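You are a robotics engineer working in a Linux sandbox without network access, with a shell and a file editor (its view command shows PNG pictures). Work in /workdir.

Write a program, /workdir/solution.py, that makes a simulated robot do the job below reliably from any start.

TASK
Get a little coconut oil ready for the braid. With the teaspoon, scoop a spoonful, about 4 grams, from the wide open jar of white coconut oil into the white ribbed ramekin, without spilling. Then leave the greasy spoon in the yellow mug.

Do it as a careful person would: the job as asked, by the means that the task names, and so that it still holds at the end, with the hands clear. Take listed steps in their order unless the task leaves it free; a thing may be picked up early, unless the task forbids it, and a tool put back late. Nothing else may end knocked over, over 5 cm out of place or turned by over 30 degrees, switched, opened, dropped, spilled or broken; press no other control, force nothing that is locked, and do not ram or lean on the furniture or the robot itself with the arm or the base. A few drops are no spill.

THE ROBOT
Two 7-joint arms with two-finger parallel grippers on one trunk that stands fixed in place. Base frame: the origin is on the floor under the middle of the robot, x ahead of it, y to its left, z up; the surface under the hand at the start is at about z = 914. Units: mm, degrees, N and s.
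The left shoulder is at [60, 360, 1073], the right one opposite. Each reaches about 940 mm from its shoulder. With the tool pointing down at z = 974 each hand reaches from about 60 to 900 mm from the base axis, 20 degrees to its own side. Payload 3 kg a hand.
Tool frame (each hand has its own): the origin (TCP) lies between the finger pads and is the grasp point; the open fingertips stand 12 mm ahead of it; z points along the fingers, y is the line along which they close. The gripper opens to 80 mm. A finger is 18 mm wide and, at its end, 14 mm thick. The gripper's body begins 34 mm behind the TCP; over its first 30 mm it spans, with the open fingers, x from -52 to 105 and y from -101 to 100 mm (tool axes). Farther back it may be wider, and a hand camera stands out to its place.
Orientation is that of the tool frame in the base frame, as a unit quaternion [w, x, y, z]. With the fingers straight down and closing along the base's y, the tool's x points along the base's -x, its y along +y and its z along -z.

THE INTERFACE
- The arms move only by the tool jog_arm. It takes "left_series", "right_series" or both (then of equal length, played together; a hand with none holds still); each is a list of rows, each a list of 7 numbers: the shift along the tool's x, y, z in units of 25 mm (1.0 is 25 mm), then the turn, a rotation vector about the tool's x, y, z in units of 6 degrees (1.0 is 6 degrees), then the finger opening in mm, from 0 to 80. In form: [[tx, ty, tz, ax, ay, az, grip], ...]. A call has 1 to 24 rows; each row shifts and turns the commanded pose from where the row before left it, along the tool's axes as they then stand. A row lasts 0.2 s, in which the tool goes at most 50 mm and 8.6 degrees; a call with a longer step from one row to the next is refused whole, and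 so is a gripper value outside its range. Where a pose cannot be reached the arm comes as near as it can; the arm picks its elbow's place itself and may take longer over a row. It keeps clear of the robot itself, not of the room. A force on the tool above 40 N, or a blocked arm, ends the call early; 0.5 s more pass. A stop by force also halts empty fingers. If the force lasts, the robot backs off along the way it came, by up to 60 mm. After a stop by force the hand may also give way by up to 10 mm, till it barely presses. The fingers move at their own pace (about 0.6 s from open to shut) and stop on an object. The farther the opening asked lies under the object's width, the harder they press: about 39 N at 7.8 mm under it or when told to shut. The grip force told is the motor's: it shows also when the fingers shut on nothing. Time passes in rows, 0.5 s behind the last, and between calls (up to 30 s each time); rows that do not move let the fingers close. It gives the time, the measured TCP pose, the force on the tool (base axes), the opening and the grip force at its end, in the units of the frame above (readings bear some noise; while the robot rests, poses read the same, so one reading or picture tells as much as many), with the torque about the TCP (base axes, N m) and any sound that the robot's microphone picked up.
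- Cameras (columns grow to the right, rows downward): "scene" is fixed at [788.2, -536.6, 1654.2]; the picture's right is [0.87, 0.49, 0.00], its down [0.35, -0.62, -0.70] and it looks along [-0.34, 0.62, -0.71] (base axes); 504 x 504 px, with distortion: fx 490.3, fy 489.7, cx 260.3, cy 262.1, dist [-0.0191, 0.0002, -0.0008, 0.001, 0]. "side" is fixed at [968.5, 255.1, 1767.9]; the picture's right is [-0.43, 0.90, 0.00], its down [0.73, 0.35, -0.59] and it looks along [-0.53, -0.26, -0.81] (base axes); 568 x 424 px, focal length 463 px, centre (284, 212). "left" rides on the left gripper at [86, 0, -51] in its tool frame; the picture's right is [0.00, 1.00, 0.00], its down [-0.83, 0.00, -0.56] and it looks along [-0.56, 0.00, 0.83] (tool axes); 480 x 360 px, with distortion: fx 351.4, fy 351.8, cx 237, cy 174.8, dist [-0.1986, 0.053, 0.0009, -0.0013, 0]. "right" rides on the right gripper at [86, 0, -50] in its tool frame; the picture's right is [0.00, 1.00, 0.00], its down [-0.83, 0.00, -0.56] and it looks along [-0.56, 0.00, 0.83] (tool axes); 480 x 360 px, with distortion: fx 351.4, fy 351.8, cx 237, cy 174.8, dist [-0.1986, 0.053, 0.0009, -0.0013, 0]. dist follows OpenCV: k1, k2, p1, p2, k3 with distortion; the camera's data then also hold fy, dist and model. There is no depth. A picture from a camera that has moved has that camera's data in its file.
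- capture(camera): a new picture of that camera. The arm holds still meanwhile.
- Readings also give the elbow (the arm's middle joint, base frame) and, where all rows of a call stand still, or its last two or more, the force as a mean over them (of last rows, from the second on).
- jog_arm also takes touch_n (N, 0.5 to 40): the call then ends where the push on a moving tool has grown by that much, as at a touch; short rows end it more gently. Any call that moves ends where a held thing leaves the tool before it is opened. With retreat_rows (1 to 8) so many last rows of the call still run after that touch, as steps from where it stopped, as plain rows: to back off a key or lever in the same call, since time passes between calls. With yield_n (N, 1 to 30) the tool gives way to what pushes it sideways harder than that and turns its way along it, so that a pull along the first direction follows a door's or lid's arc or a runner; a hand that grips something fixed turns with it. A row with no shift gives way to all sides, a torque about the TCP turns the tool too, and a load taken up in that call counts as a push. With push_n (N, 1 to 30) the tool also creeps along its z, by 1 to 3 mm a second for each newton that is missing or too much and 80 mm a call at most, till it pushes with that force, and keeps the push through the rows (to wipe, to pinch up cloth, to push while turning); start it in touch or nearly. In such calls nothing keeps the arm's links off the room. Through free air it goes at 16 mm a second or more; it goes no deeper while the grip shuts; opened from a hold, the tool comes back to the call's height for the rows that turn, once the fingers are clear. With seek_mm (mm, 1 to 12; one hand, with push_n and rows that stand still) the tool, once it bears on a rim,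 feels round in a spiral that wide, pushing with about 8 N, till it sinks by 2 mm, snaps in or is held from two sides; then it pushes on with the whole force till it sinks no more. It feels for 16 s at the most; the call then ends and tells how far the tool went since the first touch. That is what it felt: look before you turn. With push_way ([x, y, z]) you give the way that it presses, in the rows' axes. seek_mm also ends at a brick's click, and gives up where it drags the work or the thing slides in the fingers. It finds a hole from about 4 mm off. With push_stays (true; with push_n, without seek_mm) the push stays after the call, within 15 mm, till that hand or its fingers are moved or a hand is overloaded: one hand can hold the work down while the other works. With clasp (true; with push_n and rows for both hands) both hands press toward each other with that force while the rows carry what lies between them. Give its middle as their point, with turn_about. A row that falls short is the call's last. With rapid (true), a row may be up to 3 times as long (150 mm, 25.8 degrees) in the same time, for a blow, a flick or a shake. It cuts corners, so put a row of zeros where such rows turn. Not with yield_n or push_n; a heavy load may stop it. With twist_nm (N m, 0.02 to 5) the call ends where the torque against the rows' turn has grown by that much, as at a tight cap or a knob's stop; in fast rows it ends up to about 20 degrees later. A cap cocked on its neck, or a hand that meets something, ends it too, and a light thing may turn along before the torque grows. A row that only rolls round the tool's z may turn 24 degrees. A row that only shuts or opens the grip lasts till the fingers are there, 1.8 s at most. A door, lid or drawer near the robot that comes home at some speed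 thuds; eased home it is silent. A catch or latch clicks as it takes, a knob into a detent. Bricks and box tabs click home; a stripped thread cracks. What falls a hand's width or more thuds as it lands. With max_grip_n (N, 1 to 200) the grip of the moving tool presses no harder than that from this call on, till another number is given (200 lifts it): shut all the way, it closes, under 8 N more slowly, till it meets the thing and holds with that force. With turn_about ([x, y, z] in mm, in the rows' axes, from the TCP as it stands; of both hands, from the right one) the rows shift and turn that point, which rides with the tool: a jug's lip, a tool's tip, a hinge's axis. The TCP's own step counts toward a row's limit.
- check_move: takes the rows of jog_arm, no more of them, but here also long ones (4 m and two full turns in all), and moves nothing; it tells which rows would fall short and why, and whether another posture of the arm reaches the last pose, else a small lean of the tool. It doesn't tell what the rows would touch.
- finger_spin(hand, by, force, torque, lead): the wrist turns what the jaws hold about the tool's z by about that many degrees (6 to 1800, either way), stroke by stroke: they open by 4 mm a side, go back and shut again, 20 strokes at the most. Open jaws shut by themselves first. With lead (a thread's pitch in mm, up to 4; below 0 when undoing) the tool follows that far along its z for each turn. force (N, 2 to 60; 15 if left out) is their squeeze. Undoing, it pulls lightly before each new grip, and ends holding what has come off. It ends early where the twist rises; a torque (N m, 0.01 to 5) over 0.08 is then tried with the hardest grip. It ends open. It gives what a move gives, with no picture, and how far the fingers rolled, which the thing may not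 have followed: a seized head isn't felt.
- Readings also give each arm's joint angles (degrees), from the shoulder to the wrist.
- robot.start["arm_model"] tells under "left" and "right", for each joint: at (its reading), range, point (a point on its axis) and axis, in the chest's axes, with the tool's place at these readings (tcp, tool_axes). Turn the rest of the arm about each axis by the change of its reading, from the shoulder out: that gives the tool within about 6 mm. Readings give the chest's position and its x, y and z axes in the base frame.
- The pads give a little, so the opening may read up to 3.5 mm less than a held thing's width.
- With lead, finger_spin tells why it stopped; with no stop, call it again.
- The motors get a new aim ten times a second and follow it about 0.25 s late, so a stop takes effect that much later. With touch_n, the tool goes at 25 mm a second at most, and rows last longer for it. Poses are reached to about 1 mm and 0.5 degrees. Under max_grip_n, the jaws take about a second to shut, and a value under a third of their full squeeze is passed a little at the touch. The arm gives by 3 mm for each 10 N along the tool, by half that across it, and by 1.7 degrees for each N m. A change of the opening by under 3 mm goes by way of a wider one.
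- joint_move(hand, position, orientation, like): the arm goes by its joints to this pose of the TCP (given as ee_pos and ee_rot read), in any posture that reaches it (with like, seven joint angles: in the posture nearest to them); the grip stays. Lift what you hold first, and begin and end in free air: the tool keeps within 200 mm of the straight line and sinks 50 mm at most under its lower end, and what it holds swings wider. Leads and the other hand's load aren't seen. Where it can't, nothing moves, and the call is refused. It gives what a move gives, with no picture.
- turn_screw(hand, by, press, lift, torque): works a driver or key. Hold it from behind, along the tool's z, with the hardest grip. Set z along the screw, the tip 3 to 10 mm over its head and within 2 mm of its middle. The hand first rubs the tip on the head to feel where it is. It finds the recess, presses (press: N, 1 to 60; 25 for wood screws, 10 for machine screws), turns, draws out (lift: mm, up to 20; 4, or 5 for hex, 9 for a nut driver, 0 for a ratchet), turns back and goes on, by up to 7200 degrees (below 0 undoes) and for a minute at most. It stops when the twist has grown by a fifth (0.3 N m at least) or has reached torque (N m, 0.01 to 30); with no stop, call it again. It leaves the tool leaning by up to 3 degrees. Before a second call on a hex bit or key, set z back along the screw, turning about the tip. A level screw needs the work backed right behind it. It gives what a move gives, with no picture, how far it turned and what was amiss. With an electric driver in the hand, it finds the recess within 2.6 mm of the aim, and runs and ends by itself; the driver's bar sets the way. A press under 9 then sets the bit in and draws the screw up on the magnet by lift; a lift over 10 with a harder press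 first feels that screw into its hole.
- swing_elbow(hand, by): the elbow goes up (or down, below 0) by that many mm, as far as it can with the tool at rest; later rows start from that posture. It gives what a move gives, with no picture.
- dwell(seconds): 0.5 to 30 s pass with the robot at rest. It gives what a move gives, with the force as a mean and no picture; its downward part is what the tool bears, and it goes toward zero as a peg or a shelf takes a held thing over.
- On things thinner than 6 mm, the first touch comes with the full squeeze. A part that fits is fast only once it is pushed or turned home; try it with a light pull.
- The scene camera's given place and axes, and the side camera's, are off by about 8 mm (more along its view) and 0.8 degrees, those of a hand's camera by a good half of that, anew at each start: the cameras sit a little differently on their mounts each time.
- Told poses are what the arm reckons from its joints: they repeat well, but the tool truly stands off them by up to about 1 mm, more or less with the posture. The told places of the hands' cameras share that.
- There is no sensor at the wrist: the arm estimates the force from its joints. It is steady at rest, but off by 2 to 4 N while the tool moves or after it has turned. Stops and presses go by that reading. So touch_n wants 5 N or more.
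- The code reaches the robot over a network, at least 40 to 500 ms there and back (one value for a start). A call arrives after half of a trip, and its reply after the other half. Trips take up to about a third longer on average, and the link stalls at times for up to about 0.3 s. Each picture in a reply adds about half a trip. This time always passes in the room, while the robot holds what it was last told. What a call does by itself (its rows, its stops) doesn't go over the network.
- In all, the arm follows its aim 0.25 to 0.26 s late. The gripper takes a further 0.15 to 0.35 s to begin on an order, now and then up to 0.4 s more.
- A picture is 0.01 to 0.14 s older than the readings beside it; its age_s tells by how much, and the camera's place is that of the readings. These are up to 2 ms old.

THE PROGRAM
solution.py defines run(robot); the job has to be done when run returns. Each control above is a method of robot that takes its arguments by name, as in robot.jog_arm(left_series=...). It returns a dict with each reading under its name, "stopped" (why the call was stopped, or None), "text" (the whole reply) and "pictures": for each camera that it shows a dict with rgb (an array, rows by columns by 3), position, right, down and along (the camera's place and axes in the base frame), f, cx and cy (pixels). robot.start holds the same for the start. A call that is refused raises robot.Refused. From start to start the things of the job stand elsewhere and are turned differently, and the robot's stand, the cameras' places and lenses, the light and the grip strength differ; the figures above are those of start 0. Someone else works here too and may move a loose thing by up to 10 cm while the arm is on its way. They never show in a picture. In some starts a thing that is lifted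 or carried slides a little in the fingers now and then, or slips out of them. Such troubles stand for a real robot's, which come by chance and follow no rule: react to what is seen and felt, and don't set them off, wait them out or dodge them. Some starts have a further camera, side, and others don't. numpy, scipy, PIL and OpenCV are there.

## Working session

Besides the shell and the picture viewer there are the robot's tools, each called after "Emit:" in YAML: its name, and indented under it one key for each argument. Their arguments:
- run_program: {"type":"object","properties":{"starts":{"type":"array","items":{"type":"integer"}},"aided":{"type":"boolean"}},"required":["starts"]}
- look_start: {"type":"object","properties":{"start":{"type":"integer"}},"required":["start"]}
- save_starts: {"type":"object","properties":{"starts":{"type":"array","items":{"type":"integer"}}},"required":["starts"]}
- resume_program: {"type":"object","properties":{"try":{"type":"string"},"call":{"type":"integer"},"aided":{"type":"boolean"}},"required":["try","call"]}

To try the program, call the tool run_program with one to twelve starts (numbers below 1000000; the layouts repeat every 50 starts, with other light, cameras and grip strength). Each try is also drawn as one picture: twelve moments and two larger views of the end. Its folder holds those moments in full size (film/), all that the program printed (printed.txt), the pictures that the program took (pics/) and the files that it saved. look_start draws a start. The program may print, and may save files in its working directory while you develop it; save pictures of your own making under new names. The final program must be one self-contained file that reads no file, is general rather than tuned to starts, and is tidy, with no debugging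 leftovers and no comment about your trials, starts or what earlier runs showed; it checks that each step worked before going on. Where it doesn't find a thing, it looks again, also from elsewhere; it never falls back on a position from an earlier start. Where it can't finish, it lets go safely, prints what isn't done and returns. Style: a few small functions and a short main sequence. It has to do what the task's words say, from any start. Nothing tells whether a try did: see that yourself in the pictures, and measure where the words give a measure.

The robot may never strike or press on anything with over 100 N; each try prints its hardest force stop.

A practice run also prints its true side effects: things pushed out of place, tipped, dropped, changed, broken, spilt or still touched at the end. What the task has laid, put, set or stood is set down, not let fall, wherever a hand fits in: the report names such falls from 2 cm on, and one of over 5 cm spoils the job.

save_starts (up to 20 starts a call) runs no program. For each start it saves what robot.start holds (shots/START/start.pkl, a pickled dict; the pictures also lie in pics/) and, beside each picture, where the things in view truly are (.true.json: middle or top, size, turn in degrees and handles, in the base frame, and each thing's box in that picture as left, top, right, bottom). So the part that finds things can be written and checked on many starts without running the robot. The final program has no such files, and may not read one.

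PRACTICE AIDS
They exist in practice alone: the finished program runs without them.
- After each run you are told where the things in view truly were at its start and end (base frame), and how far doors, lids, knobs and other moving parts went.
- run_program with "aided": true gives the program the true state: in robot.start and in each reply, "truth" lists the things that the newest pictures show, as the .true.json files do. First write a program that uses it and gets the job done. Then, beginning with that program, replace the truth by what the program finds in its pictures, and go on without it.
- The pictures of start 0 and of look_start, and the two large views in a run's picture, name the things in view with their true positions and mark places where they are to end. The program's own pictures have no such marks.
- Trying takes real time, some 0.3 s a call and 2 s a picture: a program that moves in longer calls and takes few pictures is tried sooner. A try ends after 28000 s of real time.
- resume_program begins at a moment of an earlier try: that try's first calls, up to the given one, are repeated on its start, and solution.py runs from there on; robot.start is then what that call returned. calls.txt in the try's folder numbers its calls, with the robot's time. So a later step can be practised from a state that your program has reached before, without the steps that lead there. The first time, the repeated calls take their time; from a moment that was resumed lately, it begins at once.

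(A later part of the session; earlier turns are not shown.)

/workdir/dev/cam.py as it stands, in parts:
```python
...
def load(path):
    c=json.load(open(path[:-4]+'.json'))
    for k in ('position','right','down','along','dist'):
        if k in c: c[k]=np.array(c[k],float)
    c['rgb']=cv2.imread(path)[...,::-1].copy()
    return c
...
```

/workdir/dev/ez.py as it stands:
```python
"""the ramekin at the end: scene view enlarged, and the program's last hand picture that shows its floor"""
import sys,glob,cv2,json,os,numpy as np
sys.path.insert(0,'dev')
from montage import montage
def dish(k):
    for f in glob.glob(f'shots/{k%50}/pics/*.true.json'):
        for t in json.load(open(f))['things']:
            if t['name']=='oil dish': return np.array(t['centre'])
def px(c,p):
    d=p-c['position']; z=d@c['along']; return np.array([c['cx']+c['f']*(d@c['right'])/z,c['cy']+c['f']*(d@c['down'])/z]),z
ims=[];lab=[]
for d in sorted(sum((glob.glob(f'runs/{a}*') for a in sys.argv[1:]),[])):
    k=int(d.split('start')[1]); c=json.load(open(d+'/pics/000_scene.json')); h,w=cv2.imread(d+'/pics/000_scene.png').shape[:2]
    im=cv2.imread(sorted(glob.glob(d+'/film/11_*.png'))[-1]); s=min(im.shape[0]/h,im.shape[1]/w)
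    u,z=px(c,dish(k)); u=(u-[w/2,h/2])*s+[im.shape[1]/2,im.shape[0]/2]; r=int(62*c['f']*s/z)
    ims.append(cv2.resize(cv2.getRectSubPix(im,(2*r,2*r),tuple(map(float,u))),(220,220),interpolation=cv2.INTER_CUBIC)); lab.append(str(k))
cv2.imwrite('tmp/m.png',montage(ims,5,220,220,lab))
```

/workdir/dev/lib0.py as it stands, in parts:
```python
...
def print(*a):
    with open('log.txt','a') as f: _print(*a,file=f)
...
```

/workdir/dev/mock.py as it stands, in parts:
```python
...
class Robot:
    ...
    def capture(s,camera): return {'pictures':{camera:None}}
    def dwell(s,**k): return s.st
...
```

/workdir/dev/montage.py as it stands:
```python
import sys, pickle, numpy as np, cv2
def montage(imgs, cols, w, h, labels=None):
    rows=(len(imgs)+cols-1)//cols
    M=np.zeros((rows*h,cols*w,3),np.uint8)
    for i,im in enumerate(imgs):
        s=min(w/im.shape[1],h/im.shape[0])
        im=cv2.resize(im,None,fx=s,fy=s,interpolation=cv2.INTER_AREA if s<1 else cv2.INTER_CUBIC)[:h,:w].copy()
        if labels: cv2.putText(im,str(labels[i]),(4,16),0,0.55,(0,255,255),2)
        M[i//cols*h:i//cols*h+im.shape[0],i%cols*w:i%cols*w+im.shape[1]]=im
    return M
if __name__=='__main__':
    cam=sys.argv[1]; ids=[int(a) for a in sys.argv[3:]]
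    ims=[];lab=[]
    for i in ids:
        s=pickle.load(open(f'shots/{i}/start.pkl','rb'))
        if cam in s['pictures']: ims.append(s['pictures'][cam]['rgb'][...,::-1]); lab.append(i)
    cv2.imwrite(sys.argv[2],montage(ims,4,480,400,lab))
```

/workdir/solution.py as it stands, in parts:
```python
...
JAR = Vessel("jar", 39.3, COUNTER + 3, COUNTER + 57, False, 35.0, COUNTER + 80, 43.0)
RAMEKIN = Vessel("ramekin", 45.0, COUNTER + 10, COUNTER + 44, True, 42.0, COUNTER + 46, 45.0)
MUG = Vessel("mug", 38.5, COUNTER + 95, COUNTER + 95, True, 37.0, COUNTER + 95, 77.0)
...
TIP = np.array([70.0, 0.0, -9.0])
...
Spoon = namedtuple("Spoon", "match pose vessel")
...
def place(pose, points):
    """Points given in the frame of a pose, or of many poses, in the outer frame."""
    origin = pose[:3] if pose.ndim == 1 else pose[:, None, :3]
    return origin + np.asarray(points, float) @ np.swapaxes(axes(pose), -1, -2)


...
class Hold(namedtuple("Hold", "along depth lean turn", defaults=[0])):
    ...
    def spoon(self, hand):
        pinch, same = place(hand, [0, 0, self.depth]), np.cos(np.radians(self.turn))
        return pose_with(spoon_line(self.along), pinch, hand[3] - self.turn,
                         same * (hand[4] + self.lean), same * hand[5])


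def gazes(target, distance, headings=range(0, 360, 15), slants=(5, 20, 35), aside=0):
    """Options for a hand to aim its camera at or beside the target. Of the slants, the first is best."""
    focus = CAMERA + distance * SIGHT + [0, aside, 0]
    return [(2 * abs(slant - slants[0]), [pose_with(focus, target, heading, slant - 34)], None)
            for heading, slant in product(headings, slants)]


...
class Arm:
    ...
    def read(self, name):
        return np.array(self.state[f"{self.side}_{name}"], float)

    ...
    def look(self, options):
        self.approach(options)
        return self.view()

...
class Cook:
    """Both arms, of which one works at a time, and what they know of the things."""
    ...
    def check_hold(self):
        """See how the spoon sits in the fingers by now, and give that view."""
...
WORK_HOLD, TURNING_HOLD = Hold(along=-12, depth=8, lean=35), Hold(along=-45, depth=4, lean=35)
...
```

```bash
cd /workdir && python dev/ez.py 064
```

```text
(no output)
```

View /workdir/tmp/m.png

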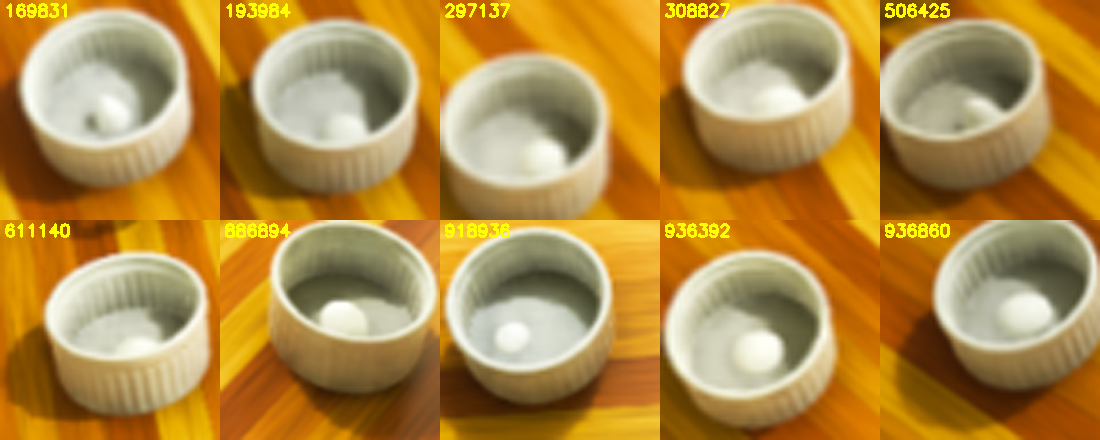

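```bash
cd /workdir && cat > dev/aw.py <<'E'
"""the picture right after each wipe"""
import glob,sys,cv2,numpy as np
sys.path.insert(0,'dev')
from montage import montage
ims=[];lab=[]
for d in sorted(sum((glob.glob(f'runs/{a}*') for a in sys.argv[1:]),[])):
    L=[l.split() for l in open(d+'/calls.txt')]
    t=[float(l[1]) for l in L]; k=[l[3] for l in L]
    pics=[p for p in sorted(glob.glob(d+'/pics/*.png')) if '/000_' not in p]
    i=1
    while i<len(L)-4:
        if all(k[i+j]=='jog_arm' and t[i+j]-t[i+j-1]>4.2 for j in range(4)) and k[i+4]=='capture':
            n=k[:i+4].count('capture')
            if n<len(pics): ims.append(cv2.imread(pics[n])[0:230,130:340]); lab.append(d[5:8]+d.split('start')[1])
            i+=4
        i+=1
cv2.imwrite('tmp/m.png',montage(ims,9,170,186,lab))
E
python dev/aw.py 056 061 062 064
python - <<'E'
import cv2, numpy as np
d='runs/064_start918936/film/'
a=[cv2.resize(cv2.imread(d+f)[210:300,205:295],(450,450),interpolation=cv2.INTER_CUBIC) for f in ('06_98s.png','07_117s.png','09_145s.png','11_182s.png')]
cv2.imwrite('tmp/e.png',np.hstack(a))
E
```

```text
(no output)
```

View /workdir/tmp/e.png

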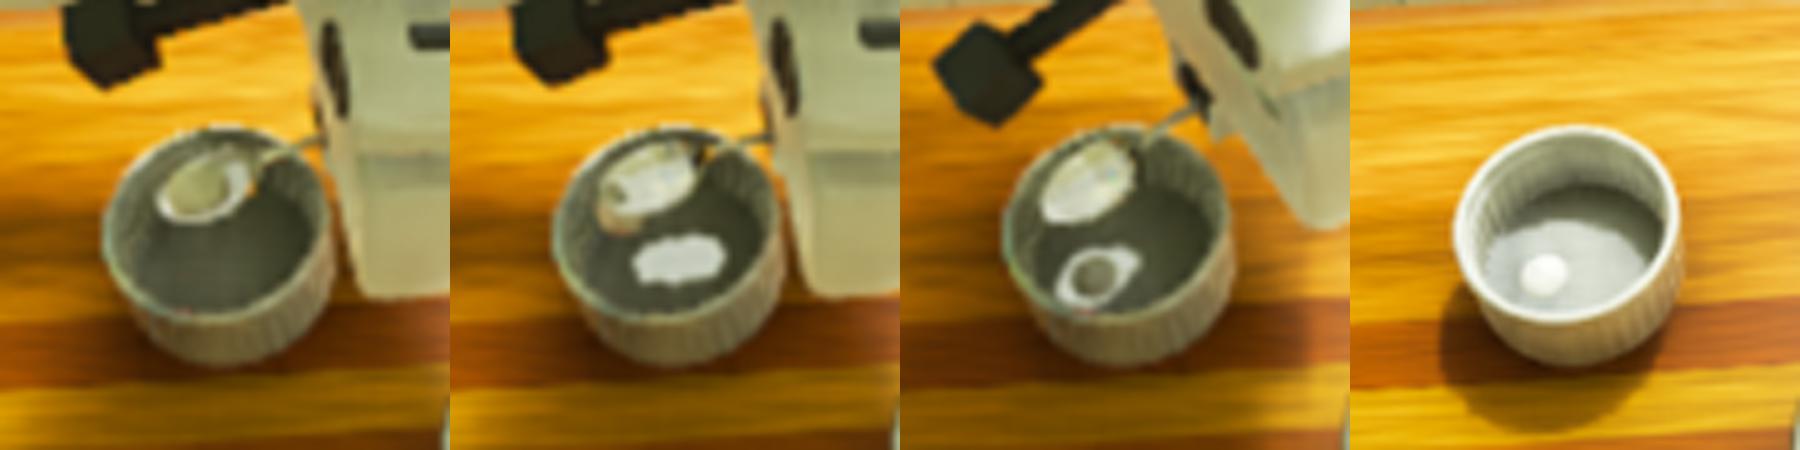

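View /workdir/tmp/m.png

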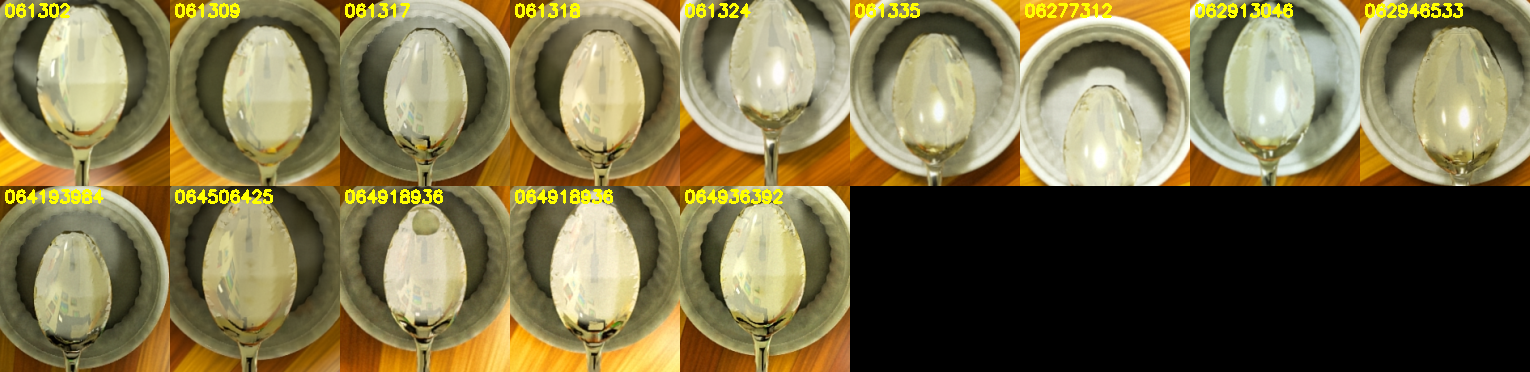

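```bash
cd /workdir && ls -lt dev | head -14; for f in dev/r5.py dev/r6.py dev/r7.py dev/x3.py; do echo "== $f"; head -40 $f; done; ls -d runs/05[789]* runs/060*; for d in runs/05[789]* runs/060*; do echo $d; head -c 900 $d/printed.txt; tail -8 $d/solution.py; done
```

```text
total 528
-rw-r--r-- 1 agent agent  755 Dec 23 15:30 aw.py
-rw-r--r-- 1 agent agent  518 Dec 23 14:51 pu.py
-rw-r--r-- 1 agent agent 1119 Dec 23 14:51 ez.py
-rw-r--r-- 1 agent agent  389 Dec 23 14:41 ends.py
-rwxr-xr-x 1 agent agent  506 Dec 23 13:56 sh.sh
-rw-r--r-- 1 agent agent  650 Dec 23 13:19 r7.py
-rw-r--r-- 1 agent agent  921 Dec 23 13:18 pk2.py
-rw-r--r-- 1 agent agent  885 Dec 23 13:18 pk.py
-rw-r--r-- 1 agent agent  495 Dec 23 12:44 r6.py
-rw-r--r-- 1 agent agent  768 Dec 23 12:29 t76.py
-rw-r--r-- 1 agent agent 4623 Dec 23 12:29 mock.py
-rw-r--r-- 1 agent agent 1135 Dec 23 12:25 t75.py
-rw-r--r-- 1 agent agent  496 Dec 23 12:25 t74.py
== dev/r5.py
def run(robot):
    cook=resumed(robot,'048_start20',81); cook.room.microwave=-346; cook.greasy=True
    print('wiped',wipe(cook))
    cook.persist(stow_spoon); cook.arm.park()
== dev/r6.py
import pickle as _pk
_run0=run
def run(robot):
    now=robot.start
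    S0=_pk.load(open('/workdir/shots/48/start.pkl','rb'))
    robot.start=S0
    cook=Cook(robot)
    st=robot.dwell(seconds=0.5)
    for a in cook.arms: a.state=st
    cook.arm=cook.arms[1]
    cook.arm.follow([raised(cook.arm.pose,100)])
    cook.survey(); cook.jolted=True
    cook.sees_spoon_near(cook.spoon.pose[:2],180)
    for step in (serve_oil,stow_spoon):
        cook.persist(step); print('done')
    cook.arm.park()
== dev/r7.py
def run(robot):
    cook=resumed(robot,RUN,CALL); cook.room.microwave=-346; arm=cook.arm
    print('load',cook.weigh_load())
    spot=np.array(SPOT,float); cook.room.centres[RAMEKIN]=spot
    arm.approach(gazes([*spot,RAMEKIN.top],160)); print('load',cook.weigh_load())
    cook.stroke(RAMEKIN,np.add(WIPE,(0,-6.5,0)),2.2); print('load',cook.weigh_load())
    arm.park(); cook.room.centres[RAMEKIN]=np.array([900.,-300]); L=cook.arms[0]
    for slant,hs in ((5,range(0,360,15)),(60,range(45,140,15)),(70,range(45,140,15)),(78,range(45,140,15)),(72,range(140,200,15))):
        with suppress(Trouble): L.look(gazes([*spot,COUNTER+5],200,hs,(slant,)))
== dev/x3.py
def run(robot):
    cook=resumed(robot,'025_start11',32)
    cook.stroke(JAR,SCOOP,PACE); robot.dwell(seconds=3); print(PACE,cook.weigh_load())
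runs/057_start206
runs/058_start245
runs/059_start247
runs/060_start206
runs/057_start206
load 4.1031459754066635
load 3.8878731157962223
load 3.5708179243469202
    if r[0] is None or r[1] is not None: log(' chose',a,r[1],'effort',r[0] is not None and a.effort(r[0]))
    return r
Arm.choose=_c
_run=run
def run(robot):
    try: _run(Spy(robot))
    except Exception: log(traceback.format_exc()); raise
    finally: log('END',SPY[0].t,SPY[0].spoon()); pickle.dump(DATA,open('data.pkl','wb'))
runs/058_start245
import numpy as np
from scipy.spatial.transform import Rotation
def run(robot):
    R=Rotation.from_quat(np.roll(robot.start['right_ee_rot'],-1))
    up=R.inv().apply([0,0,0.6]); side=R.inv().apply([-0.3,0.55,0])
    robot.jog_arm(right_series=[[*up,0,0,0,0]]*7+[[*side,0,0,0,0]]*7)
runs/059_start247
import numpy as np
from scipy.spatial.transform import Rotation
def run(robot):
    R=Rotation.from_quat(np.roll(robot.start['right_ee_rot'],-1))
    up=R.inv().apply([0,0,0.6]); side=R.inv().apply([-0.3,0.55,0])
    robot.jog_arm(right_series=[[*up,0,0,0,0]]*7+[[*side,0,0,0,0]]*7)
runs/060_start206
import numpy as np
from scipy.spatial.transform import Rotation
def run(robot):
    R=Rotation.from_quat(np.roll(robot.start['right_ee_rot'],-1))
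    up=R.inv().apply([0,0,0.6]); side=R.inv().apply([-0.3,0.55,0])
    robot.jog_arm(right_series=[[*up,0,0,0,0]]*7+[[*side,0,0,0,0]]*7)
```

```bash
cd /workdir && cat src/b_geom.py; sed -n 1,75p src/d_see.py; grep -n "def gazes" -A14 src/*.py
```

```text
# ---------------------------------------------------------------- geometry

def wrap(angle):
    return (angle + 180) % 360 - 180


def unit(vector):
    return vector / np.linalg.norm(vector, axis=-1, keepdims=True)


def direction(heading):
    angle = np.radians(heading)
    return np.stack([np.cos(angle), np.sin(angle), np.zeros_like(angle)], -1)


def axes(pose):
    return Rotation.from_euler("ZXY", pose[..., [3, 5, 4]], degrees=True).as_matrix() * [1, -1, -1]


def place(pose, points):
    """Points given in the frame of a pose, or of many poses, in the outer frame."""
    origin = pose[:3] if pose.ndim == 1 else pose[:, None, :3]
    return origin + np.asarray(points, float) @ np.swapaxes(axes(pose), -1, -2)


def pose_with(point, at, heading, pitch=0, bank=0):
    """The pose, or poses, with this point of their own at the given place."""
    pose = np.stack(np.broadcast_arrays(0.0, 0.0, 0.0, heading, pitch, bank), -1)
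    pose[..., :3] = at - np.einsum("...ij,...j", axes(pose), point)
    return pose


def raised(pose, height):
    return pose + [0, 0, height, 0, 0, 0]


def in_steps(poses, step, turn):
    """The way through the poses in short steps, without the first pose. The hand turns about the spoon's bowl."""
    marks, way = [np.r_[place(pose, BOWL), pose[3:]] for pose in poses], []
    for start, end in zip(marks, marks[1:]):
        shift, swing = np.linalg.norm(np.split(end - start, 2), axis=1)
        way.extend(np.linspace(start, end, int(np.ceil(max(shift / step, swing / turn, 1))) + 1)[1:])
    return [pose_with(BOWL, mark[:3], *mark[3:]) for mark in way]


def face_down(spoon):
    return spoon[..., 5] > 90


def spoon_line(places):
    """Points on the spoon's middle line, in its own frame."""
    height = np.interp(places, SPOON_PROFILE[:, 0], SPOON_PROFILE[:, 2])
    return np.stack([places, np.zeros_like(height), -height], -1)


def spoon_half_width(places):
    return np.interp(places, SPOON_PROFILE[:, 0], SPOON_PROFILE[:, 1], left=0, right=0)


class Hold(namedtuple("Hold", "along depth lean turn", defaults=[0])):
    """The spoon's place `along` lies `depth` ahead of the TCP; the hand leans back and is turned."""

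    def hand(self, spoon):
        pinch = place(spoon, [spoon_line(self.along)])[..., 0, :]
        pitch, bank = wrap(2 * spoon[..., 4:].T) / 2 * np.cos(np.radians(self.turn))
        return pose_with([0, 0, self.depth], pinch, spoon[..., 3] + self.turn, pitch - self.lean, bank)

    def spoon(self, hand):
        pinch, same = place(hand, [0, 0, self.depth]), np.cos(np.radians(self.turn))
        return pose_with(spoon_line(self.along), pinch, hand[3] - self.turn,
                         same * (hand[4] + self.lean), same * hand[5])


def gazes(target, distance, headings=range(0, 360, 15), slants=(5, 20, 35), aside=0):
    """Options for a hand to aim its camera at or beside the target. Of the slants, the first is best."""
    focus = CAMERA + distance * SIGHT + [0, aside, 0]
    return [(2 * abs(slant - slants[0]), [pose_with(focus, target, heading, slant - 34)], None)
            for heading, slant in product(headings, slants)]


def finger_balls(hand, opening):
    centres = [(0, side * (opening / 2 + y), z) for side in (-1, 1) for y, z in ((8, 2), (20, -24))]
    return np.c_[place(hand, centres), np.full(4, 13)]


def forearm_balls(elbow, wrist):
    return np.insert(np.vstack(np.linspace(wrist, elbow, 4, endpoint=False)), 3, 75, 1)


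def spoon_balls(spoon):
    places = np.linspace(-62, 60, 14)
    return np.c_[place(spoon, spoon_line(places)), spoon_half_width(places) + 3]


# ---------------------------------------------------------------- seeing

class View:
    """A hand camera's picture and where it was taken from. Wood is low in the layers grey and blue."""

    def __init__(self, picture, tool, mount, hidden=()):
        self.lens, self.tool = picture, tool
        self.set_mount(mount)
        rgb = cv2.GaussianBlur(picture["rgb"].astype(np.float32), (0, 0), 0.8)
        for ball in hidden:
            radius = ball[3] / self.pixel_size(ball[:3])[0]
            cv2.circle(rgb, self.pixels(ball[:3]).astype(int).tolist(), int(radius), (np.nan,) * 3, -1)
        red, green, blue = np.moveaxis(rgb, -1, 0)
        self.grey = np.minimum((blue + 2) / (red + 12), 0.7)
        self.blue, self.light = np.log(blue + 25), np.log(green + 10)
        self.usual = np.nanmedian(self.light)
        solid = np.nan_to_num(self.grey, nan=0.7)
        self.thin = self.grey - cv2.morphologyEx(solid, cv2.MORPH_OPEN, np.ones((21, 21), np.uint8))

    def set_mount(self, mount):
        self.origin = self.tool.origin + self.tool.axes @ mount.origin
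        self.axes = self.tool.axes @ mount.axes

    def pixel_size(self, points):
        return np.linalg.norm(points - self.origin, axis=-1, keepdims=True) / self.lens["f"]

    def pixels(self, points):
        local = (points - self.origin) @ self.axes
        depth = np.maximum(local[..., 2], 1)
        x, y = local[..., 0] / depth, local[..., 1] / depth
        k1, k2, p1, p2, k3 = self.lens.get("dist", np.zeros(5))
        r = np.minimum(x * x + y * y, 1.5)
        gain = 1 + r * (k1 + r * (k2 + r * k3)) + 2 * np.clip(p1 * y + p2 * x, -0.1, 0.1)
        return np.stack([self.lens["cx"] + self.lens["f"] * (x * gain + p2 * r),
                         self.lens["cy"] + self.lens.get("fy", self.lens["f"]) * (y * gain + p1 * r)], -1)

    def sample(self, layer, points):
        """The layer's value where each point appears; NaN where it is out of sight."""
        columns, rows = np.moveaxis(self.pixels(points), -1, 0)
        return map_coordinates(layer, [rows, columns], order=1, cval=np.nan)

    def contrast(self, layer, inside, outside):
        return self.sample(layer, inside) - self.sample(layer, outside)

    def woodiness(self, points):
        return 3 * np.maximum(0.25 - self.sample(self.grey, points), 0)

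    def outer_edge(self, points, normals):
        """How clearly the colour changes across an outline and stays even beyond it."""
        width = 1.5 * self.pixel_size(points[:, :1]) * normals
        colours = [[self.sample(layer, points + k * width) for layer in (self.light, self.blue)] for k in (-1, 1, 3)]
        across, beyond = np.tanh(5 * np.linalg.norm(np.diff(colours, axis=0), axis=1))
        return across - 0.5 * beyond


def seen_mean(values, least=0.6):
    """The mean of each row over what was in sight, lessened if that is under the least share."""
    count = np.maximum(np.isfinite(values).sum(-1), least * values.shape[-1])
    return np.nansum(values, -1) / count


def grid(*ranges):
    return np.stack(np.meshgrid(*ranges, indexing="ij"), -1).reshape(-1, len(ranges)).astype(float)


def around(centre, reach, step=4):
    return centre[:2] + grid(*[np.arange(-reach, reach + 1, step)] * 2)


def best_fit(score, guesses, steps):
    """Climb from the best of the guesses in ever finer steps: (parameters, score)."""
    values = np.concatenate([score(part) for part in np.array_split(guesses, len(guesses) // 4000 + 1)])
    best, top = guesses[values.argmax()], values.max()
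    moves = grid(*[(-step, 0, step) if step else (0,) for step in steps])
    for scale in (1, 0.5, 0.25, 0.12):
src/b_geom.py:74:def gazes(target, distance, headings=range(0, 360, 15), slants=(5, 20, 35), aside=0):
src/b_geom.py-75-    """Options for a hand to aim its camera at or beside the target. Of the slants, the first is best."""
src/b_geom.py-76-    focus = CAMERA + distance * SIGHT + [0, aside, 0]
src/b_geom.py-77-    return [(2 * abs(slant - slants[0]), [pose_with(focus, target, heading, slant - 34)], None)
src/b_geom.py-78-            for heading, slant in product(headings, slants)]
src/b_geom.py-79-
src/b_geom.py-80-
src/b_geom.py-81-def finger_balls(hand, opening):
src/b_geom.py-82-    centres = [(0, side * (opening / 2 + y), z) for side in (-1, 1) for y, z in ((8, 2), (20, -24))]
src/b_geom.py-83-    return np.c_[place(hand, centres), np.full(4, 13)]
src/b_geom.py-84-
src/b_geom.py-85-
src/b_geom.py-86-def forearm_balls(elbow, wrist):
src/b_geom.py-87-    return np.insert(np.vstack(np.linspace(wrist, elbow, 4, endpoint=False)), 3, 75, 1)
src/b_geom.py-88-
```

```bash
cd /workdir && cat > dev/res2.py <<'E'

import pickle as _pk
def resumed2(robot,jar,dish,mug,micro,side='right'):
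    S0=_pk.load(open('/workdir/shots/0/start.pkl','rb'))
    st=robot.start if 'right_ee_pos' in robot.start else robot.dwell(seconds=0.5)
    robot.start={**S0,**st,'pictures':{s:robot.capture(camera=s)['pictures'][s] for s in ('left','right')}}
    cook=Cook(robot); cook.arm=cook.arms[side=='right']
    cook.room.centres={v:np.array(c,float) for v,c in ((JAR,jar),(RAMEKIN,dish),(MUG,mug))}; cook.room.microwave=micro
    cook.spoon=Spoon(1,np.zeros(6),None); cook.arm.hold=WORK_HOLD; cook.arm.opening=0.; cook.check_hold()
    return cook
def peek(cook,target,views,distance=230):
    L=cook.arms[cook.arm.sign>0]
    for hs,slant in views:
        with suppress(Trouble): L.look(gazes(target,distance,hs,(slant,)))
E
cat > dev/r8.py <<'E'
def run(robot):
    print([t for t in robot.start.get('truth',[]) if t['name'] in('teaspoon','oil dish','coconut oil jar','mug')])
    cook=resumed2(robot,(598,18),(490,-111),(671,-116),-392)
    sp=cook.arm.hold.spoon(cook.arm.pose); print('hold',cook.arm.hold,'spoon',sp.round(1),'tip',(place(sp,TIP)-[490,-111,914]).round(1),cook.arm.read('wrist_force'))
    peek(cook,[490,-111,914+40],[(range(320,350,10),45),(range(320,350,10),70)])
    print([t for t in robot.capture(camera='scene').get('truth',[]) if t['name'] in('teaspoon','oil dish')])
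E
cat src/*.py dev/res2.py dev/r8.py > solution.py
```

```text
(no output)
```

Emit:
resume_program:
  try: "064_start918936"
  call: 50
  aided: true

```text
start 918936: the program ran to its end; ended at 128 s after 14 calls; force stops 0; side effects: spilled 4 ml or g; spoon is still touched; something was spilt; picture: runs/065_start918936/film.png
truly, at the start (base frame, mm): teaspoon middle [408.0, 152.0, 921.0], turned 168.0 degrees; coconut oil jar middle [598.0, 18.0, 954.0], turned 17.0 degrees; oil dish middle [490.0, -111.0, 937.0], turned -3.0 degrees; mug middle [654.0, -110.0, 961.0], turned 161.0 degrees; one key middle [495.0, -398.0, 1030.0], slid to -0.0 (shut 0.0, open 2.0); four key middle [494.0, -398.0, 1016.0], slid to -0.0 (shut 0.0, open 2.0); five key middle [473.0, -398.0, 1016.0], slid to -0.0 (shut 0.0, open 2.0); seven key middle [494.0, -398.0, 1000.0], slid to -0.0 (shut 0.0, open 2.0); eight key middle [473.0, -398.0, 1000.0], slid to -0.0 (shut 0.0, open 2.0); nine key middle [452.0, -398.0, 1000.0], slid to -0.0 (shut 0.0, open 2.0); stop key middle [494.0, -398.0, 985.0], slid to -0.0 (shut 0.0, open 2.0); zero key middle [473.0, -398.0, 985.0], slid to -0.0 (shut 0.0, open 2.0); microwave door middle [700.0, -411.0, 1055.0], turned to -0.0 degrees (shut 0.0, open 100.0); start key middle [452.0, -398.0, 985.0], slid to -0.0 (shut 0.0, open 2.0); door release button middle [473.0, -396.0, 956.0], slid to -0.0 (shut 0.0, open 5.0); oil bottle cap middle [950.0, 370.0, 1049.0], turned -100.0 degrees
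truly, at the end (base frame, mm): teaspoon middle [481.0, -67.0, 1004.0], turned -80.0 degrees; coconut oil jar middle [598.0, 18.0, 954.0], turned 17.0 degrees; oil dish middle [490.0, -111.0, 937.0], turned -3.0 degrees; mug middle [654.0, -110.0, 961.0], turned 161.0 degrees; top kitchen chest drawer middle [594.0, 154.0, 784.0], slid to 0.0 (shut 0.0, open 455.0); oil brush middle [870.0, 165.0, 918.0], turned -177.0 degrees; coconut oil lump middle [895.0, 275.0, 930.0]; melting dish middle [895.0, 275.0, 929.0], turned 180.0 degrees; coconut oil lid middle [810.0, 400.0, 920.0], turned 180.0 degrees; microwave door middle [700.0, -411.0, 1055.0], turned to -0.0 degrees (shut 0.0, open 100.0); second kitchen chest drawer middle [594.0, 154.0, 640.0], slid to 0.0 (shut 0.0, open 455.0)
truly, parts that move: one key slides from 0 (shut) to 2 (open) mm: -0 at the start, -0 to -0 on the way, -0 at the end; four key slides from 0 (shut) to 2 (open) mm: -0 at the start, -0 to -0 on the way, -0 at the end; five key slides from 0 (shut) to 2 (open) mm: -0 at the start, -0 to -0 on the way, -0 at the end; seven key slides from 0 (shut) to 2 (open) mm: -0 at the start, -0 to -0 on the way, -0 at the end; eight key slides from 0 (shut) to 2 (open) mm: -0 at the start, -0 to -0 on the way, -0 at the end; nine key slides from 0 (shut) to 2 (open) mm: -0 at the start, -0 to -0 on the way, -0 at the end; stop key slides from 0 (shut) to 2 (open) mm: -0 at the start, -0 to -0 on the way, -0 at the end; zero key slides from 0 (shut) to 2 (open) mm: -0 at the start, -0 to -0 on the way, -0 at the end
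[{'name': 'teaspoon', 'centre': [482.0, -67.0, 1005.0], 'size': [140.0, 29.0, 14.0], 'yaw': -80.0, 'tilt': 16, 'foot_top_z': [978.0, 1031.0], 'handles': [[478.0, -48.0, 1010.0]]}, {'name': 'coconut oil jar', 'centre': [598.0, 18.0, 954.0], 'size': [84.0, 84.0, 80.0], 'yaw': 17.0, 'tilt': 0, 'foot_top_z': [914.0, 994.0]}, {'name': 'oil dish', 'centre': [490.0, -111.0, 937.0], 'size': [90.0, 88.0, 46.0], 'yaw': -3.0, 'tilt': 0, 'foot_top_z': [914.0, 960.0]}, {'name': 'mug', 'centre': [654.0, -110.0, 961.0], 'size': [116.0, 78.0, 95.0], 'yaw': 161.0, 'tilt': 0, 'foot_top_z': [914.0, 1009.0], 'handles': [[604.0, -92.0, 969.0]]}]
hold Hold(along=np.float64(-11.136000000000005), depth=8, lean=np.float64(30.875), turn=0) spoon [481.5 -65.2 997.  279.9  16.3  -0. ] tip [  3.5 -22.9  72. ] [-2.5 -0.8  0.3]
[{'name': 'teaspoon', 'centre': [481.0, -67.0, 1004.0], 'size': [140.0, 29.0, 14.0], 'yaw': -80.0, 'tilt': 16, 'foot_top_z': [978.0, 1031.0], 'handles': [[478.0, -49.0, 1009.0]]}, {'name': 'oil dish', 'centre': [490.0, -111.0, 937.0], 'size': [90.0, 88.0, 46.0], 'yaw': -3.0, 'tilt': 0, 'foot_top_z': [914.0, 960.0]}]
```

```bash
cd /workdir && ls runs/065*/pics/*.png; python - <<'E'
import cv2,glob,sys
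sys.path.insert(0,'dev')
from montage import montage
p=[f for f in sorted(glob.glob('runs/065*/pics/*.png'))][-4:]
cv2.imwrite('tmp/m.png',montage([cv2.imread(f) for f in p],2,720,540,[f[-14:] for f in p]))
E
```

```text
runs/065_start918936/pics/065_left.png
runs/065_start918936/pics/066_right.png
runs/065_start918936/pics/067_right.png
runs/065_start918936/pics/079_scene.png
```

View /workdir/tmp/m.png

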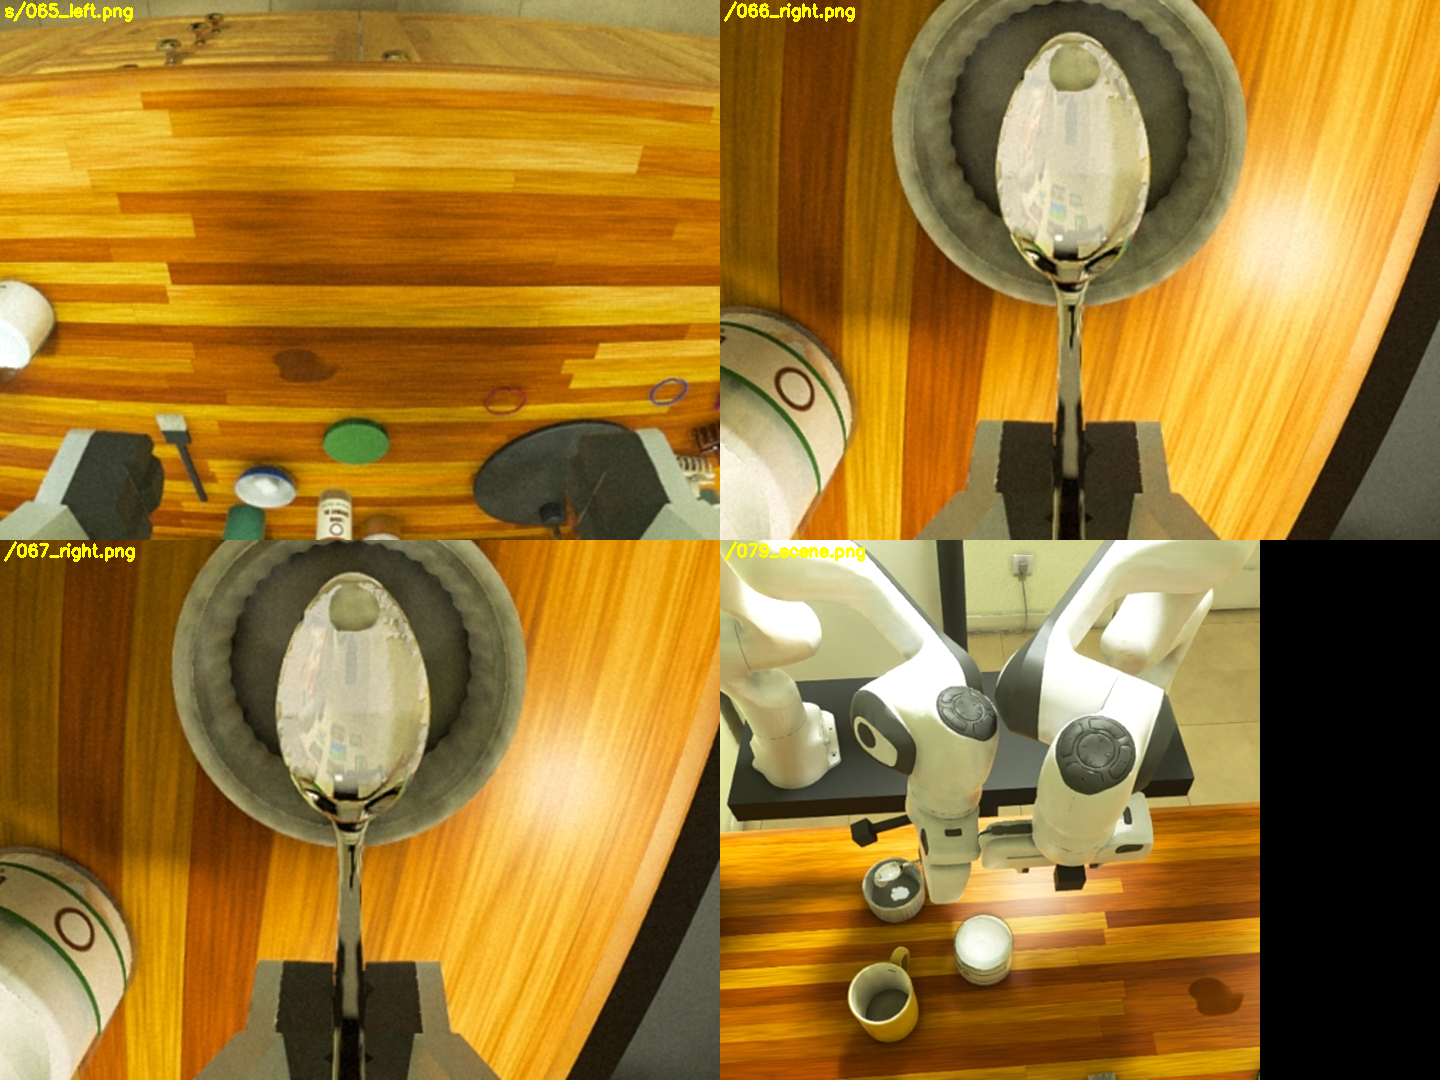

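```bash
cd /workdir && cat > dev/r8.py <<'E'
def run(robot):
    print([t for t in robot.start.get('truth',[]) if t['name'] in('teaspoon',)],robot.start['right_wrist_force'],robot.start['right_finger_force'],robot.start['right_ee_pos'])
    cook=resumed2(robot,(598,18),(490,-111),(671,-116),-392)
    sp=cook.arm.hold.spoon(cook.arm.pose); print('hold',np.round(cook.arm.hold,1),'spoon',sp.round(1),'tip',(place(sp,TIP)-[490,-111,914]).round(1))
    print([t for t in robot.capture(camera='scene').get('truth',[]) if t['name'] in('teaspoon',)]); robot.capture(camera='side')
E
cat src/*.py dev/res2.py dev/r8.py > solution.py
```

```text
(no output)
```

Emit:
resume_program:
  try: "064_start918936"
  call: 47
  aided: true

```text
start 918936: the program ran to its end; ended at 105 s after 5 calls; force stops 0; side effects: spoon is still touched; picture: runs/066_start918936/film.png
truly, at the start (base frame, mm): teaspoon middle [408.0, 152.0, 921.0], turned 168.0 degrees; coconut oil jar middle [598.0, 18.0, 954.0], turned 17.0 degrees; oil dish middle [490.0, -111.0, 937.0], turned -3.0 degrees; mug middle [654.0, -110.0, 961.0], turned 161.0 degrees; one key middle [495.0, -398.0, 1030.0], slid to -0.0 (shut 0.0, open 2.0); four key middle [494.0, -398.0, 1016.0], slid to -0.0 (shut 0.0, open 2.0); five key middle [473.0, -398.0, 1016.0], slid to -0.0 (shut 0.0, open 2.0); seven key middle [494.0, -398.0, 1000.0], slid to -0.0 (shut 0.0, open 2.0); eight key middle [473.0, -398.0, 1000.0], slid to -0.0 (shut 0.0, open 2.0); nine key middle [452.0, -398.0, 1000.0], slid to -0.0 (shut 0.0, open 2.0); stop key middle [494.0, -398.0, 985.0], slid to -0.0 (shut 0.0, open 2.0); zero key middle [473.0, -398.0, 985.0], slid to -0.0 (shut 0.0, open 2.0); microwave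 door middle [700.0, -411.0, 1055.0], turned to -0.0 degrees (shut 0.0, open 100.0); start key middle [452.0, -398.0, 985.0], slid to -0.0 (shut 0.0, open 2.0); door release button middle [473.0, -396.0, 956.0], slid to -0.0 (shut 0.0, open 5.0); oil bottle cap middle [950.0, 370.0, 1049.0], turned -100.0 degrees
truly, at the end (base frame, mm): teaspoon middle [484.0, -81.0, 976.0], turned -80.0 degrees; coconut oil jar middle [598.0, 18.0, 954.0], turned 17.0 degrees; oil dish middle [490.0, -111.0, 937.0], turned -3.0 degrees; mug middle [654.0, -110.0, 961.0], turned 161.0 degrees; top kitchen chest drawer middle [594.0, 154.0, 784.0], slid to 0.0 (shut 0.0, open 455.0); second kitchen chest drawer middle [594.0, 154.0, 640.0], slid to 0.0 (shut 0.0, open 455.0); oil brush middle [870.0, 165.0, 918.0], turned -177.0 degrees
truly, parts that move: one key slides from 0 (shut) to 2 (open) mm: -0 at the start, -0 to -0 on the way, -0 at the end; four key slides from 0 (shut) to 2 (open) mm: -0 at the start, -0 to -0 on the way, -0 at the end; five key slides from 0 (shut) to 2 (open) mm: -0 at the start, -0 to -0 on the way, -0 at the end; seven key slides from 0 (shut) to 2 (open) mm: -0 at the start, -0 to -0 on the way, -0 at the end; eight key slides from 0 (shut) to 2 (open) mm: -0 at the start, -0 to -0 on the way, -0 at the end; nine key slides from 0 (shut) to 2 (open) mm: -0 at the start, -0 to -0 on the way, -0 at the end; stop key slides from 0 (shut) to 2 (open) mm: -0 at the start, -0 to -0 on the way, -0 at the end; zero key slides from 0 (shut) to 2 (open) mm: -0 at the start, -0 to -0 on the way, -0 at the end
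[{'name': 'teaspoon', 'centre': [484.0, -82.0, 976.0], 'size': [140.0, 29.0, 14.0], 'yaw': -80.0, 'tilt': 40, 'foot_top_z': [926.0, 1027.0], 'handles': [[482.0, -67.0, 988.0]]}] [-1.0, -0.6, -0.8] 32.7 [483.3, -76.2, 992.9]
hold [-10.9   8.   34.6   0. ] spoon [ 4.836e+02 -7.740e+01  9.704e+02  2.800e+02  4.020e+01  2.000e-01] tip [  4.  -24.8  18.2]
[{'name': 'teaspoon', 'centre': [484.0, -81.0, 976.0], 'size': [140.0, 29.0, 14.0], 'yaw': -80.0, 'tilt': 40, 'foot_top_z': [926.0, 1027.0], 'handles': [[482.0, -67.0, 989.0]]}]
```

Emit:
resume_program:
  try: "064_start918936"
  call: 48
  aided: true

```text
start 918936: the program ran to its end; ended at 110 s after 5 calls; force stops 0; side effects: spoon is still touched; picture: runs/067_start918936/film.png
truly, at the start (base frame, mm): teaspoon middle [408.0, 152.0, 921.0], turned 168.0 degrees; coconut oil jar middle [598.0, 18.0, 954.0], turned 17.0 degrees; oil dish middle [490.0, -111.0, 937.0], turned -3.0 degrees; mug middle [654.0, -110.0, 961.0], turned 161.0 degrees; one key middle [495.0, -398.0, 1030.0], slid to -0.0 (shut 0.0, open 2.0); four key middle [494.0, -398.0, 1016.0], slid to -0.0 (shut 0.0, open 2.0); five key middle [473.0, -398.0, 1016.0], slid to -0.0 (shut 0.0, open 2.0); seven key middle [494.0, -398.0, 1000.0], slid to -0.0 (shut 0.0, open 2.0); eight key middle [473.0, -398.0, 1000.0], slid to -0.0 (shut 0.0, open 2.0); nine key middle [452.0, -398.0, 1000.0], slid to -0.0 (shut 0.0, open 2.0); stop key middle [494.0, -398.0, 985.0], slid to -0.0 (shut 0.0, open 2.0); zero key middle [473.0, -398.0, 985.0], slid to -0.0 (shut 0.0, open 2.0); microwave door middle [700.0, -411.0, 1055.0], turned to -0.0 degrees (shut 0.0, open 100.0); start key middle [452.0, -398.0, 985.0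], slid to -0.0 (shut 0.0, open 2.0); door release button middle [473.0, -396.0, 956.0], slid to -0.0 (shut 0.0, open 5.0); oil bottle cap middle [950.0, 370.0, 1049.0], turned -100.0 degrees
truly, at the end (base frame, mm): teaspoon middle [482.0, -72.0, 982.0], turned -81.0 degrees; coconut oil jar middle [598.0, 18.0, 954.0], turned 17.0 degrees; oil dish middle [490.0, -111.0, 937.0], turned -3.0 degrees; mug middle [654.0, -110.0, 961.0], turned 161.0 degrees; top kitchen chest drawer middle [594.0, 154.0, 784.0], slid to 0.0 (shut 0.0, open 455.0); second kitchen chest drawer middle [594.0, 154.0, 640.0], slid to 0.0 (shut 0.0, open 455.0); oil brush middle [870.0, 165.0, 918.0], turned -177.0 degrees
truly, parts that move: one key slides from 0 (shut) to 2 (open) mm: -0 at the start, -0 to -0 on the way, -0 at the end; four key slides from 0 (shut) to 2 (open) mm: -0 at the start, -0 to -0 on the way, -0 at the end; five key slides from 0 (shut) to 2 (open) mm: -0 at the start, -0 to -0 on the way, -0 at the end; seven key slides from 0 (shut) to 2 (open) mm: -0 at the start, -0 to -0 on the way, -0 at the end; eight key slides from 0 (shut) to 2 (open) mm: -0 at the start, -0 to -0 on the way, -0 at the end; nine key slides from 0 (shut) to 2 (open) mm: -0 at the start, -0 to -0 on the way, -0 at the end; stop key slides from 0 (shut) to 2 (open) mm: -0 at the start, -0 to -0 on the way, -0 at the end; zero key slides from 0 (shut) to 2 (open) mm: -0 at the start, -0 to -0 on the way, -0 at the end
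[{'name': 'teaspoon', 'centre': [482.0, -72.0, 982.0], 'size': [140.0, 29.0, 14.0], 'yaw': -81.0, 'tilt': 60, 'foot_top_z': [918.0, 1046.0], 'handles': [[480.0, -63.0, 999.0]]}] [1.8, 0.2, -0.9] 32.7 [482.3, -73.1, 998.7]
hold [-11.4   8.   30.1   0. ] spoon [481.1 -66.6 977.  280.1  59.7  -0. ] tip [-1.3  1.9  7.1]
[{'name': 'teaspoon', 'centre': [482.0, -72.0, 982.0], 'size': [140.0, 29.0, 14.0], 'yaw': -81.0, 'tilt': 60, 'foot_top_z': [918.0, 1046.0], 'handles': [[481.0, -63.0, 999.0]]}]
```

Emit:
resume_program:
  try: "064_start918936"
  call: 49
  aided: true

```text
start 918936: the program ran to its end; ended at 114 s after 5 calls; force stops 0; side effects: spoon is still touched; picture: runs/068_start918936/film.png
truly, at the start (base frame, mm): teaspoon middle [408.0, 152.0, 921.0], turned 168.0 degrees; coconut oil jar middle [598.0, 18.0, 954.0], turned 17.0 degrees; oil dish middle [490.0, -111.0, 937.0], turned -3.0 degrees; mug middle [654.0, -110.0, 961.0], turned 161.0 degrees; one key middle [495.0, -398.0, 1030.0], slid to -0.0 (shut 0.0, open 2.0); four key middle [494.0, -398.0, 1016.0], slid to -0.0 (shut 0.0, open 2.0); five key middle [473.0, -398.0, 1016.0], slid to -0.0 (shut 0.0, open 2.0); seven key middle [494.0, -398.0, 1000.0], slid to -0.0 (shut 0.0, open 2.0); eight key middle [473.0, -398.0, 1000.0], slid to -0.0 (shut 0.0, open 2.0); nine key middle [452.0, -398.0, 1000.0], slid to -0.0 (shut 0.0, open 2.0); stop key middle [494.0, -398.0, 985.0], slid to -0.0 (shut 0.0, open 2.0); zero key middle [473.0, -398.0, 985.0], slid to -0.0 (shut 0.0, open 2.0); microwave door middle [700.0, -411.0, 1055.0], turned to -0.0 degrees (shut 0.0, open 100.0); start key middle [452.0, -398.0, 985.0], slid to -0.0 (shut 0.0, open 2.0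); door release button middle [473.0, -396.0, 956.0], slid to -0.0 (shut 0.0, open 5.0); oil bottle cap middle [950.0, 370.0, 1049.0], turned -100.0 degrees
truly, at the end (base frame, mm): teaspoon middle [484.0, -82.0, 1015.0], turned -81.0 degrees; coconut oil jar middle [598.0, 18.0, 954.0], turned 17.0 degrees; oil dish middle [490.0, -111.0, 937.0], turned -3.0 degrees; mug middle [654.0, -110.0, 961.0], turned 161.0 degrees; top kitchen chest drawer middle [594.0, 154.0, 784.0], slid to 0.0 (shut 0.0, open 455.0)
truly, parts that move: one key slides from 0 (shut) to 2 (open) mm: -0 at the start, -0 to -0 on the way, -0 at the end; four key slides from 0 (shut) to 2 (open) mm: -0 at the start, -0 to -0 on the way, -0 at the end; five key slides from 0 (shut) to 2 (open) mm: -0 at the start, -0 to -0 on the way, -0 at the end; seven key slides from 0 (shut) to 2 (open) mm: -0 at the start, -0 to -0 on the way, -0 at the end; eight key slides from 0 (shut) to 2 (open) mm: -0 at the start, -0 to -0 on the way, -0 at the end; nine key slides from 0 (shut) to 2 (open) mm: -0 at the start, -0 to -0 on the way, -0 at the end; stop key slides from 0 (shut) to 2 (open) mm: -0 at the start, -0 to -0 on the way, -0 at the end; zero key slides from 0 (shut) to 2 (open) mm: -0 at the start, -0 to -0 on the way, -0 at the end
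[{'name': 'teaspoon', 'centre': [484.0, -82.0, 1015.0], 'size': [140.0, 29.0, 14.0], 'yaw': -81.0, 'tilt': 66, 'foot_top_z': [948.0, 1082.0], 'handles': [[483.0, -74.0, 1033.0]]}] [-0.4, -0.8, -0.9] 32.7 [484.5, -84.5, 1031.7]
hold [-11.1   8.   31.1   0. ] spoon [ 4.8290e+02 -7.5400e+01  1.0112e+03  2.8000e+02  6.6600e+01  1.0000e-01] tip [-0.7  0.2 36.5]
[{'name': 'teaspoon', 'centre': [484.0, -82.0, 1015.0], 'size': [140.0, 29.0, 14.0], 'yaw': -81.0, 'tilt': 66, 'foot_top_z': [948.0, 1082.0], 'handles': [[483.0, -74.0, 1033.0]]}]
```

Emit:
resume_program:
  try: "064_start918936"
  call: 61
  aided: true

```text
start 918936: the program ran to its end; ended at 147 s after 5 calls; force stops 0; side effects: spoon is still touched; something was spilt; picture: runs/069_start918936/film.png
truly, at the start (base frame, mm): teaspoon middle [408.0, 152.0, 921.0], turned 168.0 degrees; coconut oil jar middle [598.0, 18.0, 954.0], turned 17.0 degrees; oil dish middle [490.0, -111.0, 937.0], turned -3.0 degrees; mug middle [654.0, -110.0, 961.0], turned 161.0 degrees; one key middle [495.0, -398.0, 1030.0], slid to -0.0 (shut 0.0, open 2.0); four key middle [494.0, -398.0, 1016.0], slid to -0.0 (shut 0.0, open 2.0); five key middle [473.0, -398.0, 1016.0], slid to -0.0 (shut 0.0, open 2.0); seven key middle [494.0, -398.0, 1000.0], slid to -0.0 (shut 0.0, open 2.0); eight key middle [473.0, -398.0, 1000.0], slid to -0.0 (shut 0.0, open 2.0); nine key middle [452.0, -398.0, 1000.0], slid to -0.0 (shut 0.0, open 2.0); stop key middle [494.0, -398.0, 985.0], slid to -0.0 (shut 0.0, open 2.0); zero key middle [473.0, -398.0, 985.0], slid to -0.0 (shut 0.0, open 2.0); microwave door middle [700.0, -411.0, 1055.0], turned to -0.0 degrees (shut 0.0, open 100.0); start key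 middle [452.0, -398.0, 985.0], slid to -0.0 (shut 0.0, open 2.0); door release button middle [473.0, -396.0, 956.0], slid to -0.0 (shut 0.0, open 5.0); oil bottle cap middle [950.0, 370.0, 1049.0], turned -100.0 degrees
truly, at the end (base frame, mm): teaspoon middle [468.0, -76.0, 1003.0], turned -61.0 degrees; coconut oil jar middle [598.0, 18.0, 954.0], turned 17.0 degrees; oil dish middle [490.0, -111.0, 937.0], turned -3.0 degrees; mug middle [654.0, -110.0, 961.0], turned 161.0 degrees; top kitchen chest drawer middle [594.0, 154.0, 784.0], slid to 0.0 (shut 0.0, open 455.0)
truly, parts that move: one key slides from 0 (shut) to 2 (open) mm: -0 at the start, -0 to -0 on the way, -0 at the end; four key slides from 0 (shut) to 2 (open) mm: -0 at the start, -0 to -0 on the way, -0 at the end; five key slides from 0 (shut) to 2 (open) mm: -0 at the start, -0 to -0 on the way, -0 at the end; seven key slides from 0 (shut) to 2 (open) mm: -0 at the start, -0 to -0 on the way, -0 at the end; eight key slides from 0 (shut) to 2 (open) mm: -0 at the start, -0 to -0 on the way, -0 at the end; nine key slides from 0 (shut) to 2 (open) mm: -0 at the start, -0 to -0 on the way, -0 at the end; stop key slides from 0 (shut) to 2 (open) mm: -0 at the start, -0 to -0 on the way, -0 at the end; zero key slides from 0 (shut) to 2 (open) mm: -0 at the start, -0 to -0 on the way, -0 at the end
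[{'name': 'teaspoon', 'centre': [468.0, -76.0, 1003.0], 'size': [140.0, 29.0, 14.0], 'yaw': -61.0, 'tilt': 15, 'foot_top_z': [978.0, 1028.0], 'handles': [[458.0, -59.0, 1008.0]]}] [0.5, -1.8, 0.3] 32.7 [462.5, -66.5, 1014.6]
hold [-10.3   8.   25.2   0. ] spoon [ 4.667e+02 -7.400e+01  9.944e+02  2.998e+02  1.570e+01 -2.000e-01] tip [ 11.3 -23.6  70.1]
[{'name': 'teaspoon', 'centre': [468.0, -76.0, 1003.0], 'size': [140.0, 29.0, 14.0], 'yaw': -61.0, 'tilt': 15, 'foot_top_z': [979.0, 1028.0], 'handles': [[458.0, -59.0, 1008.0]]}]
```

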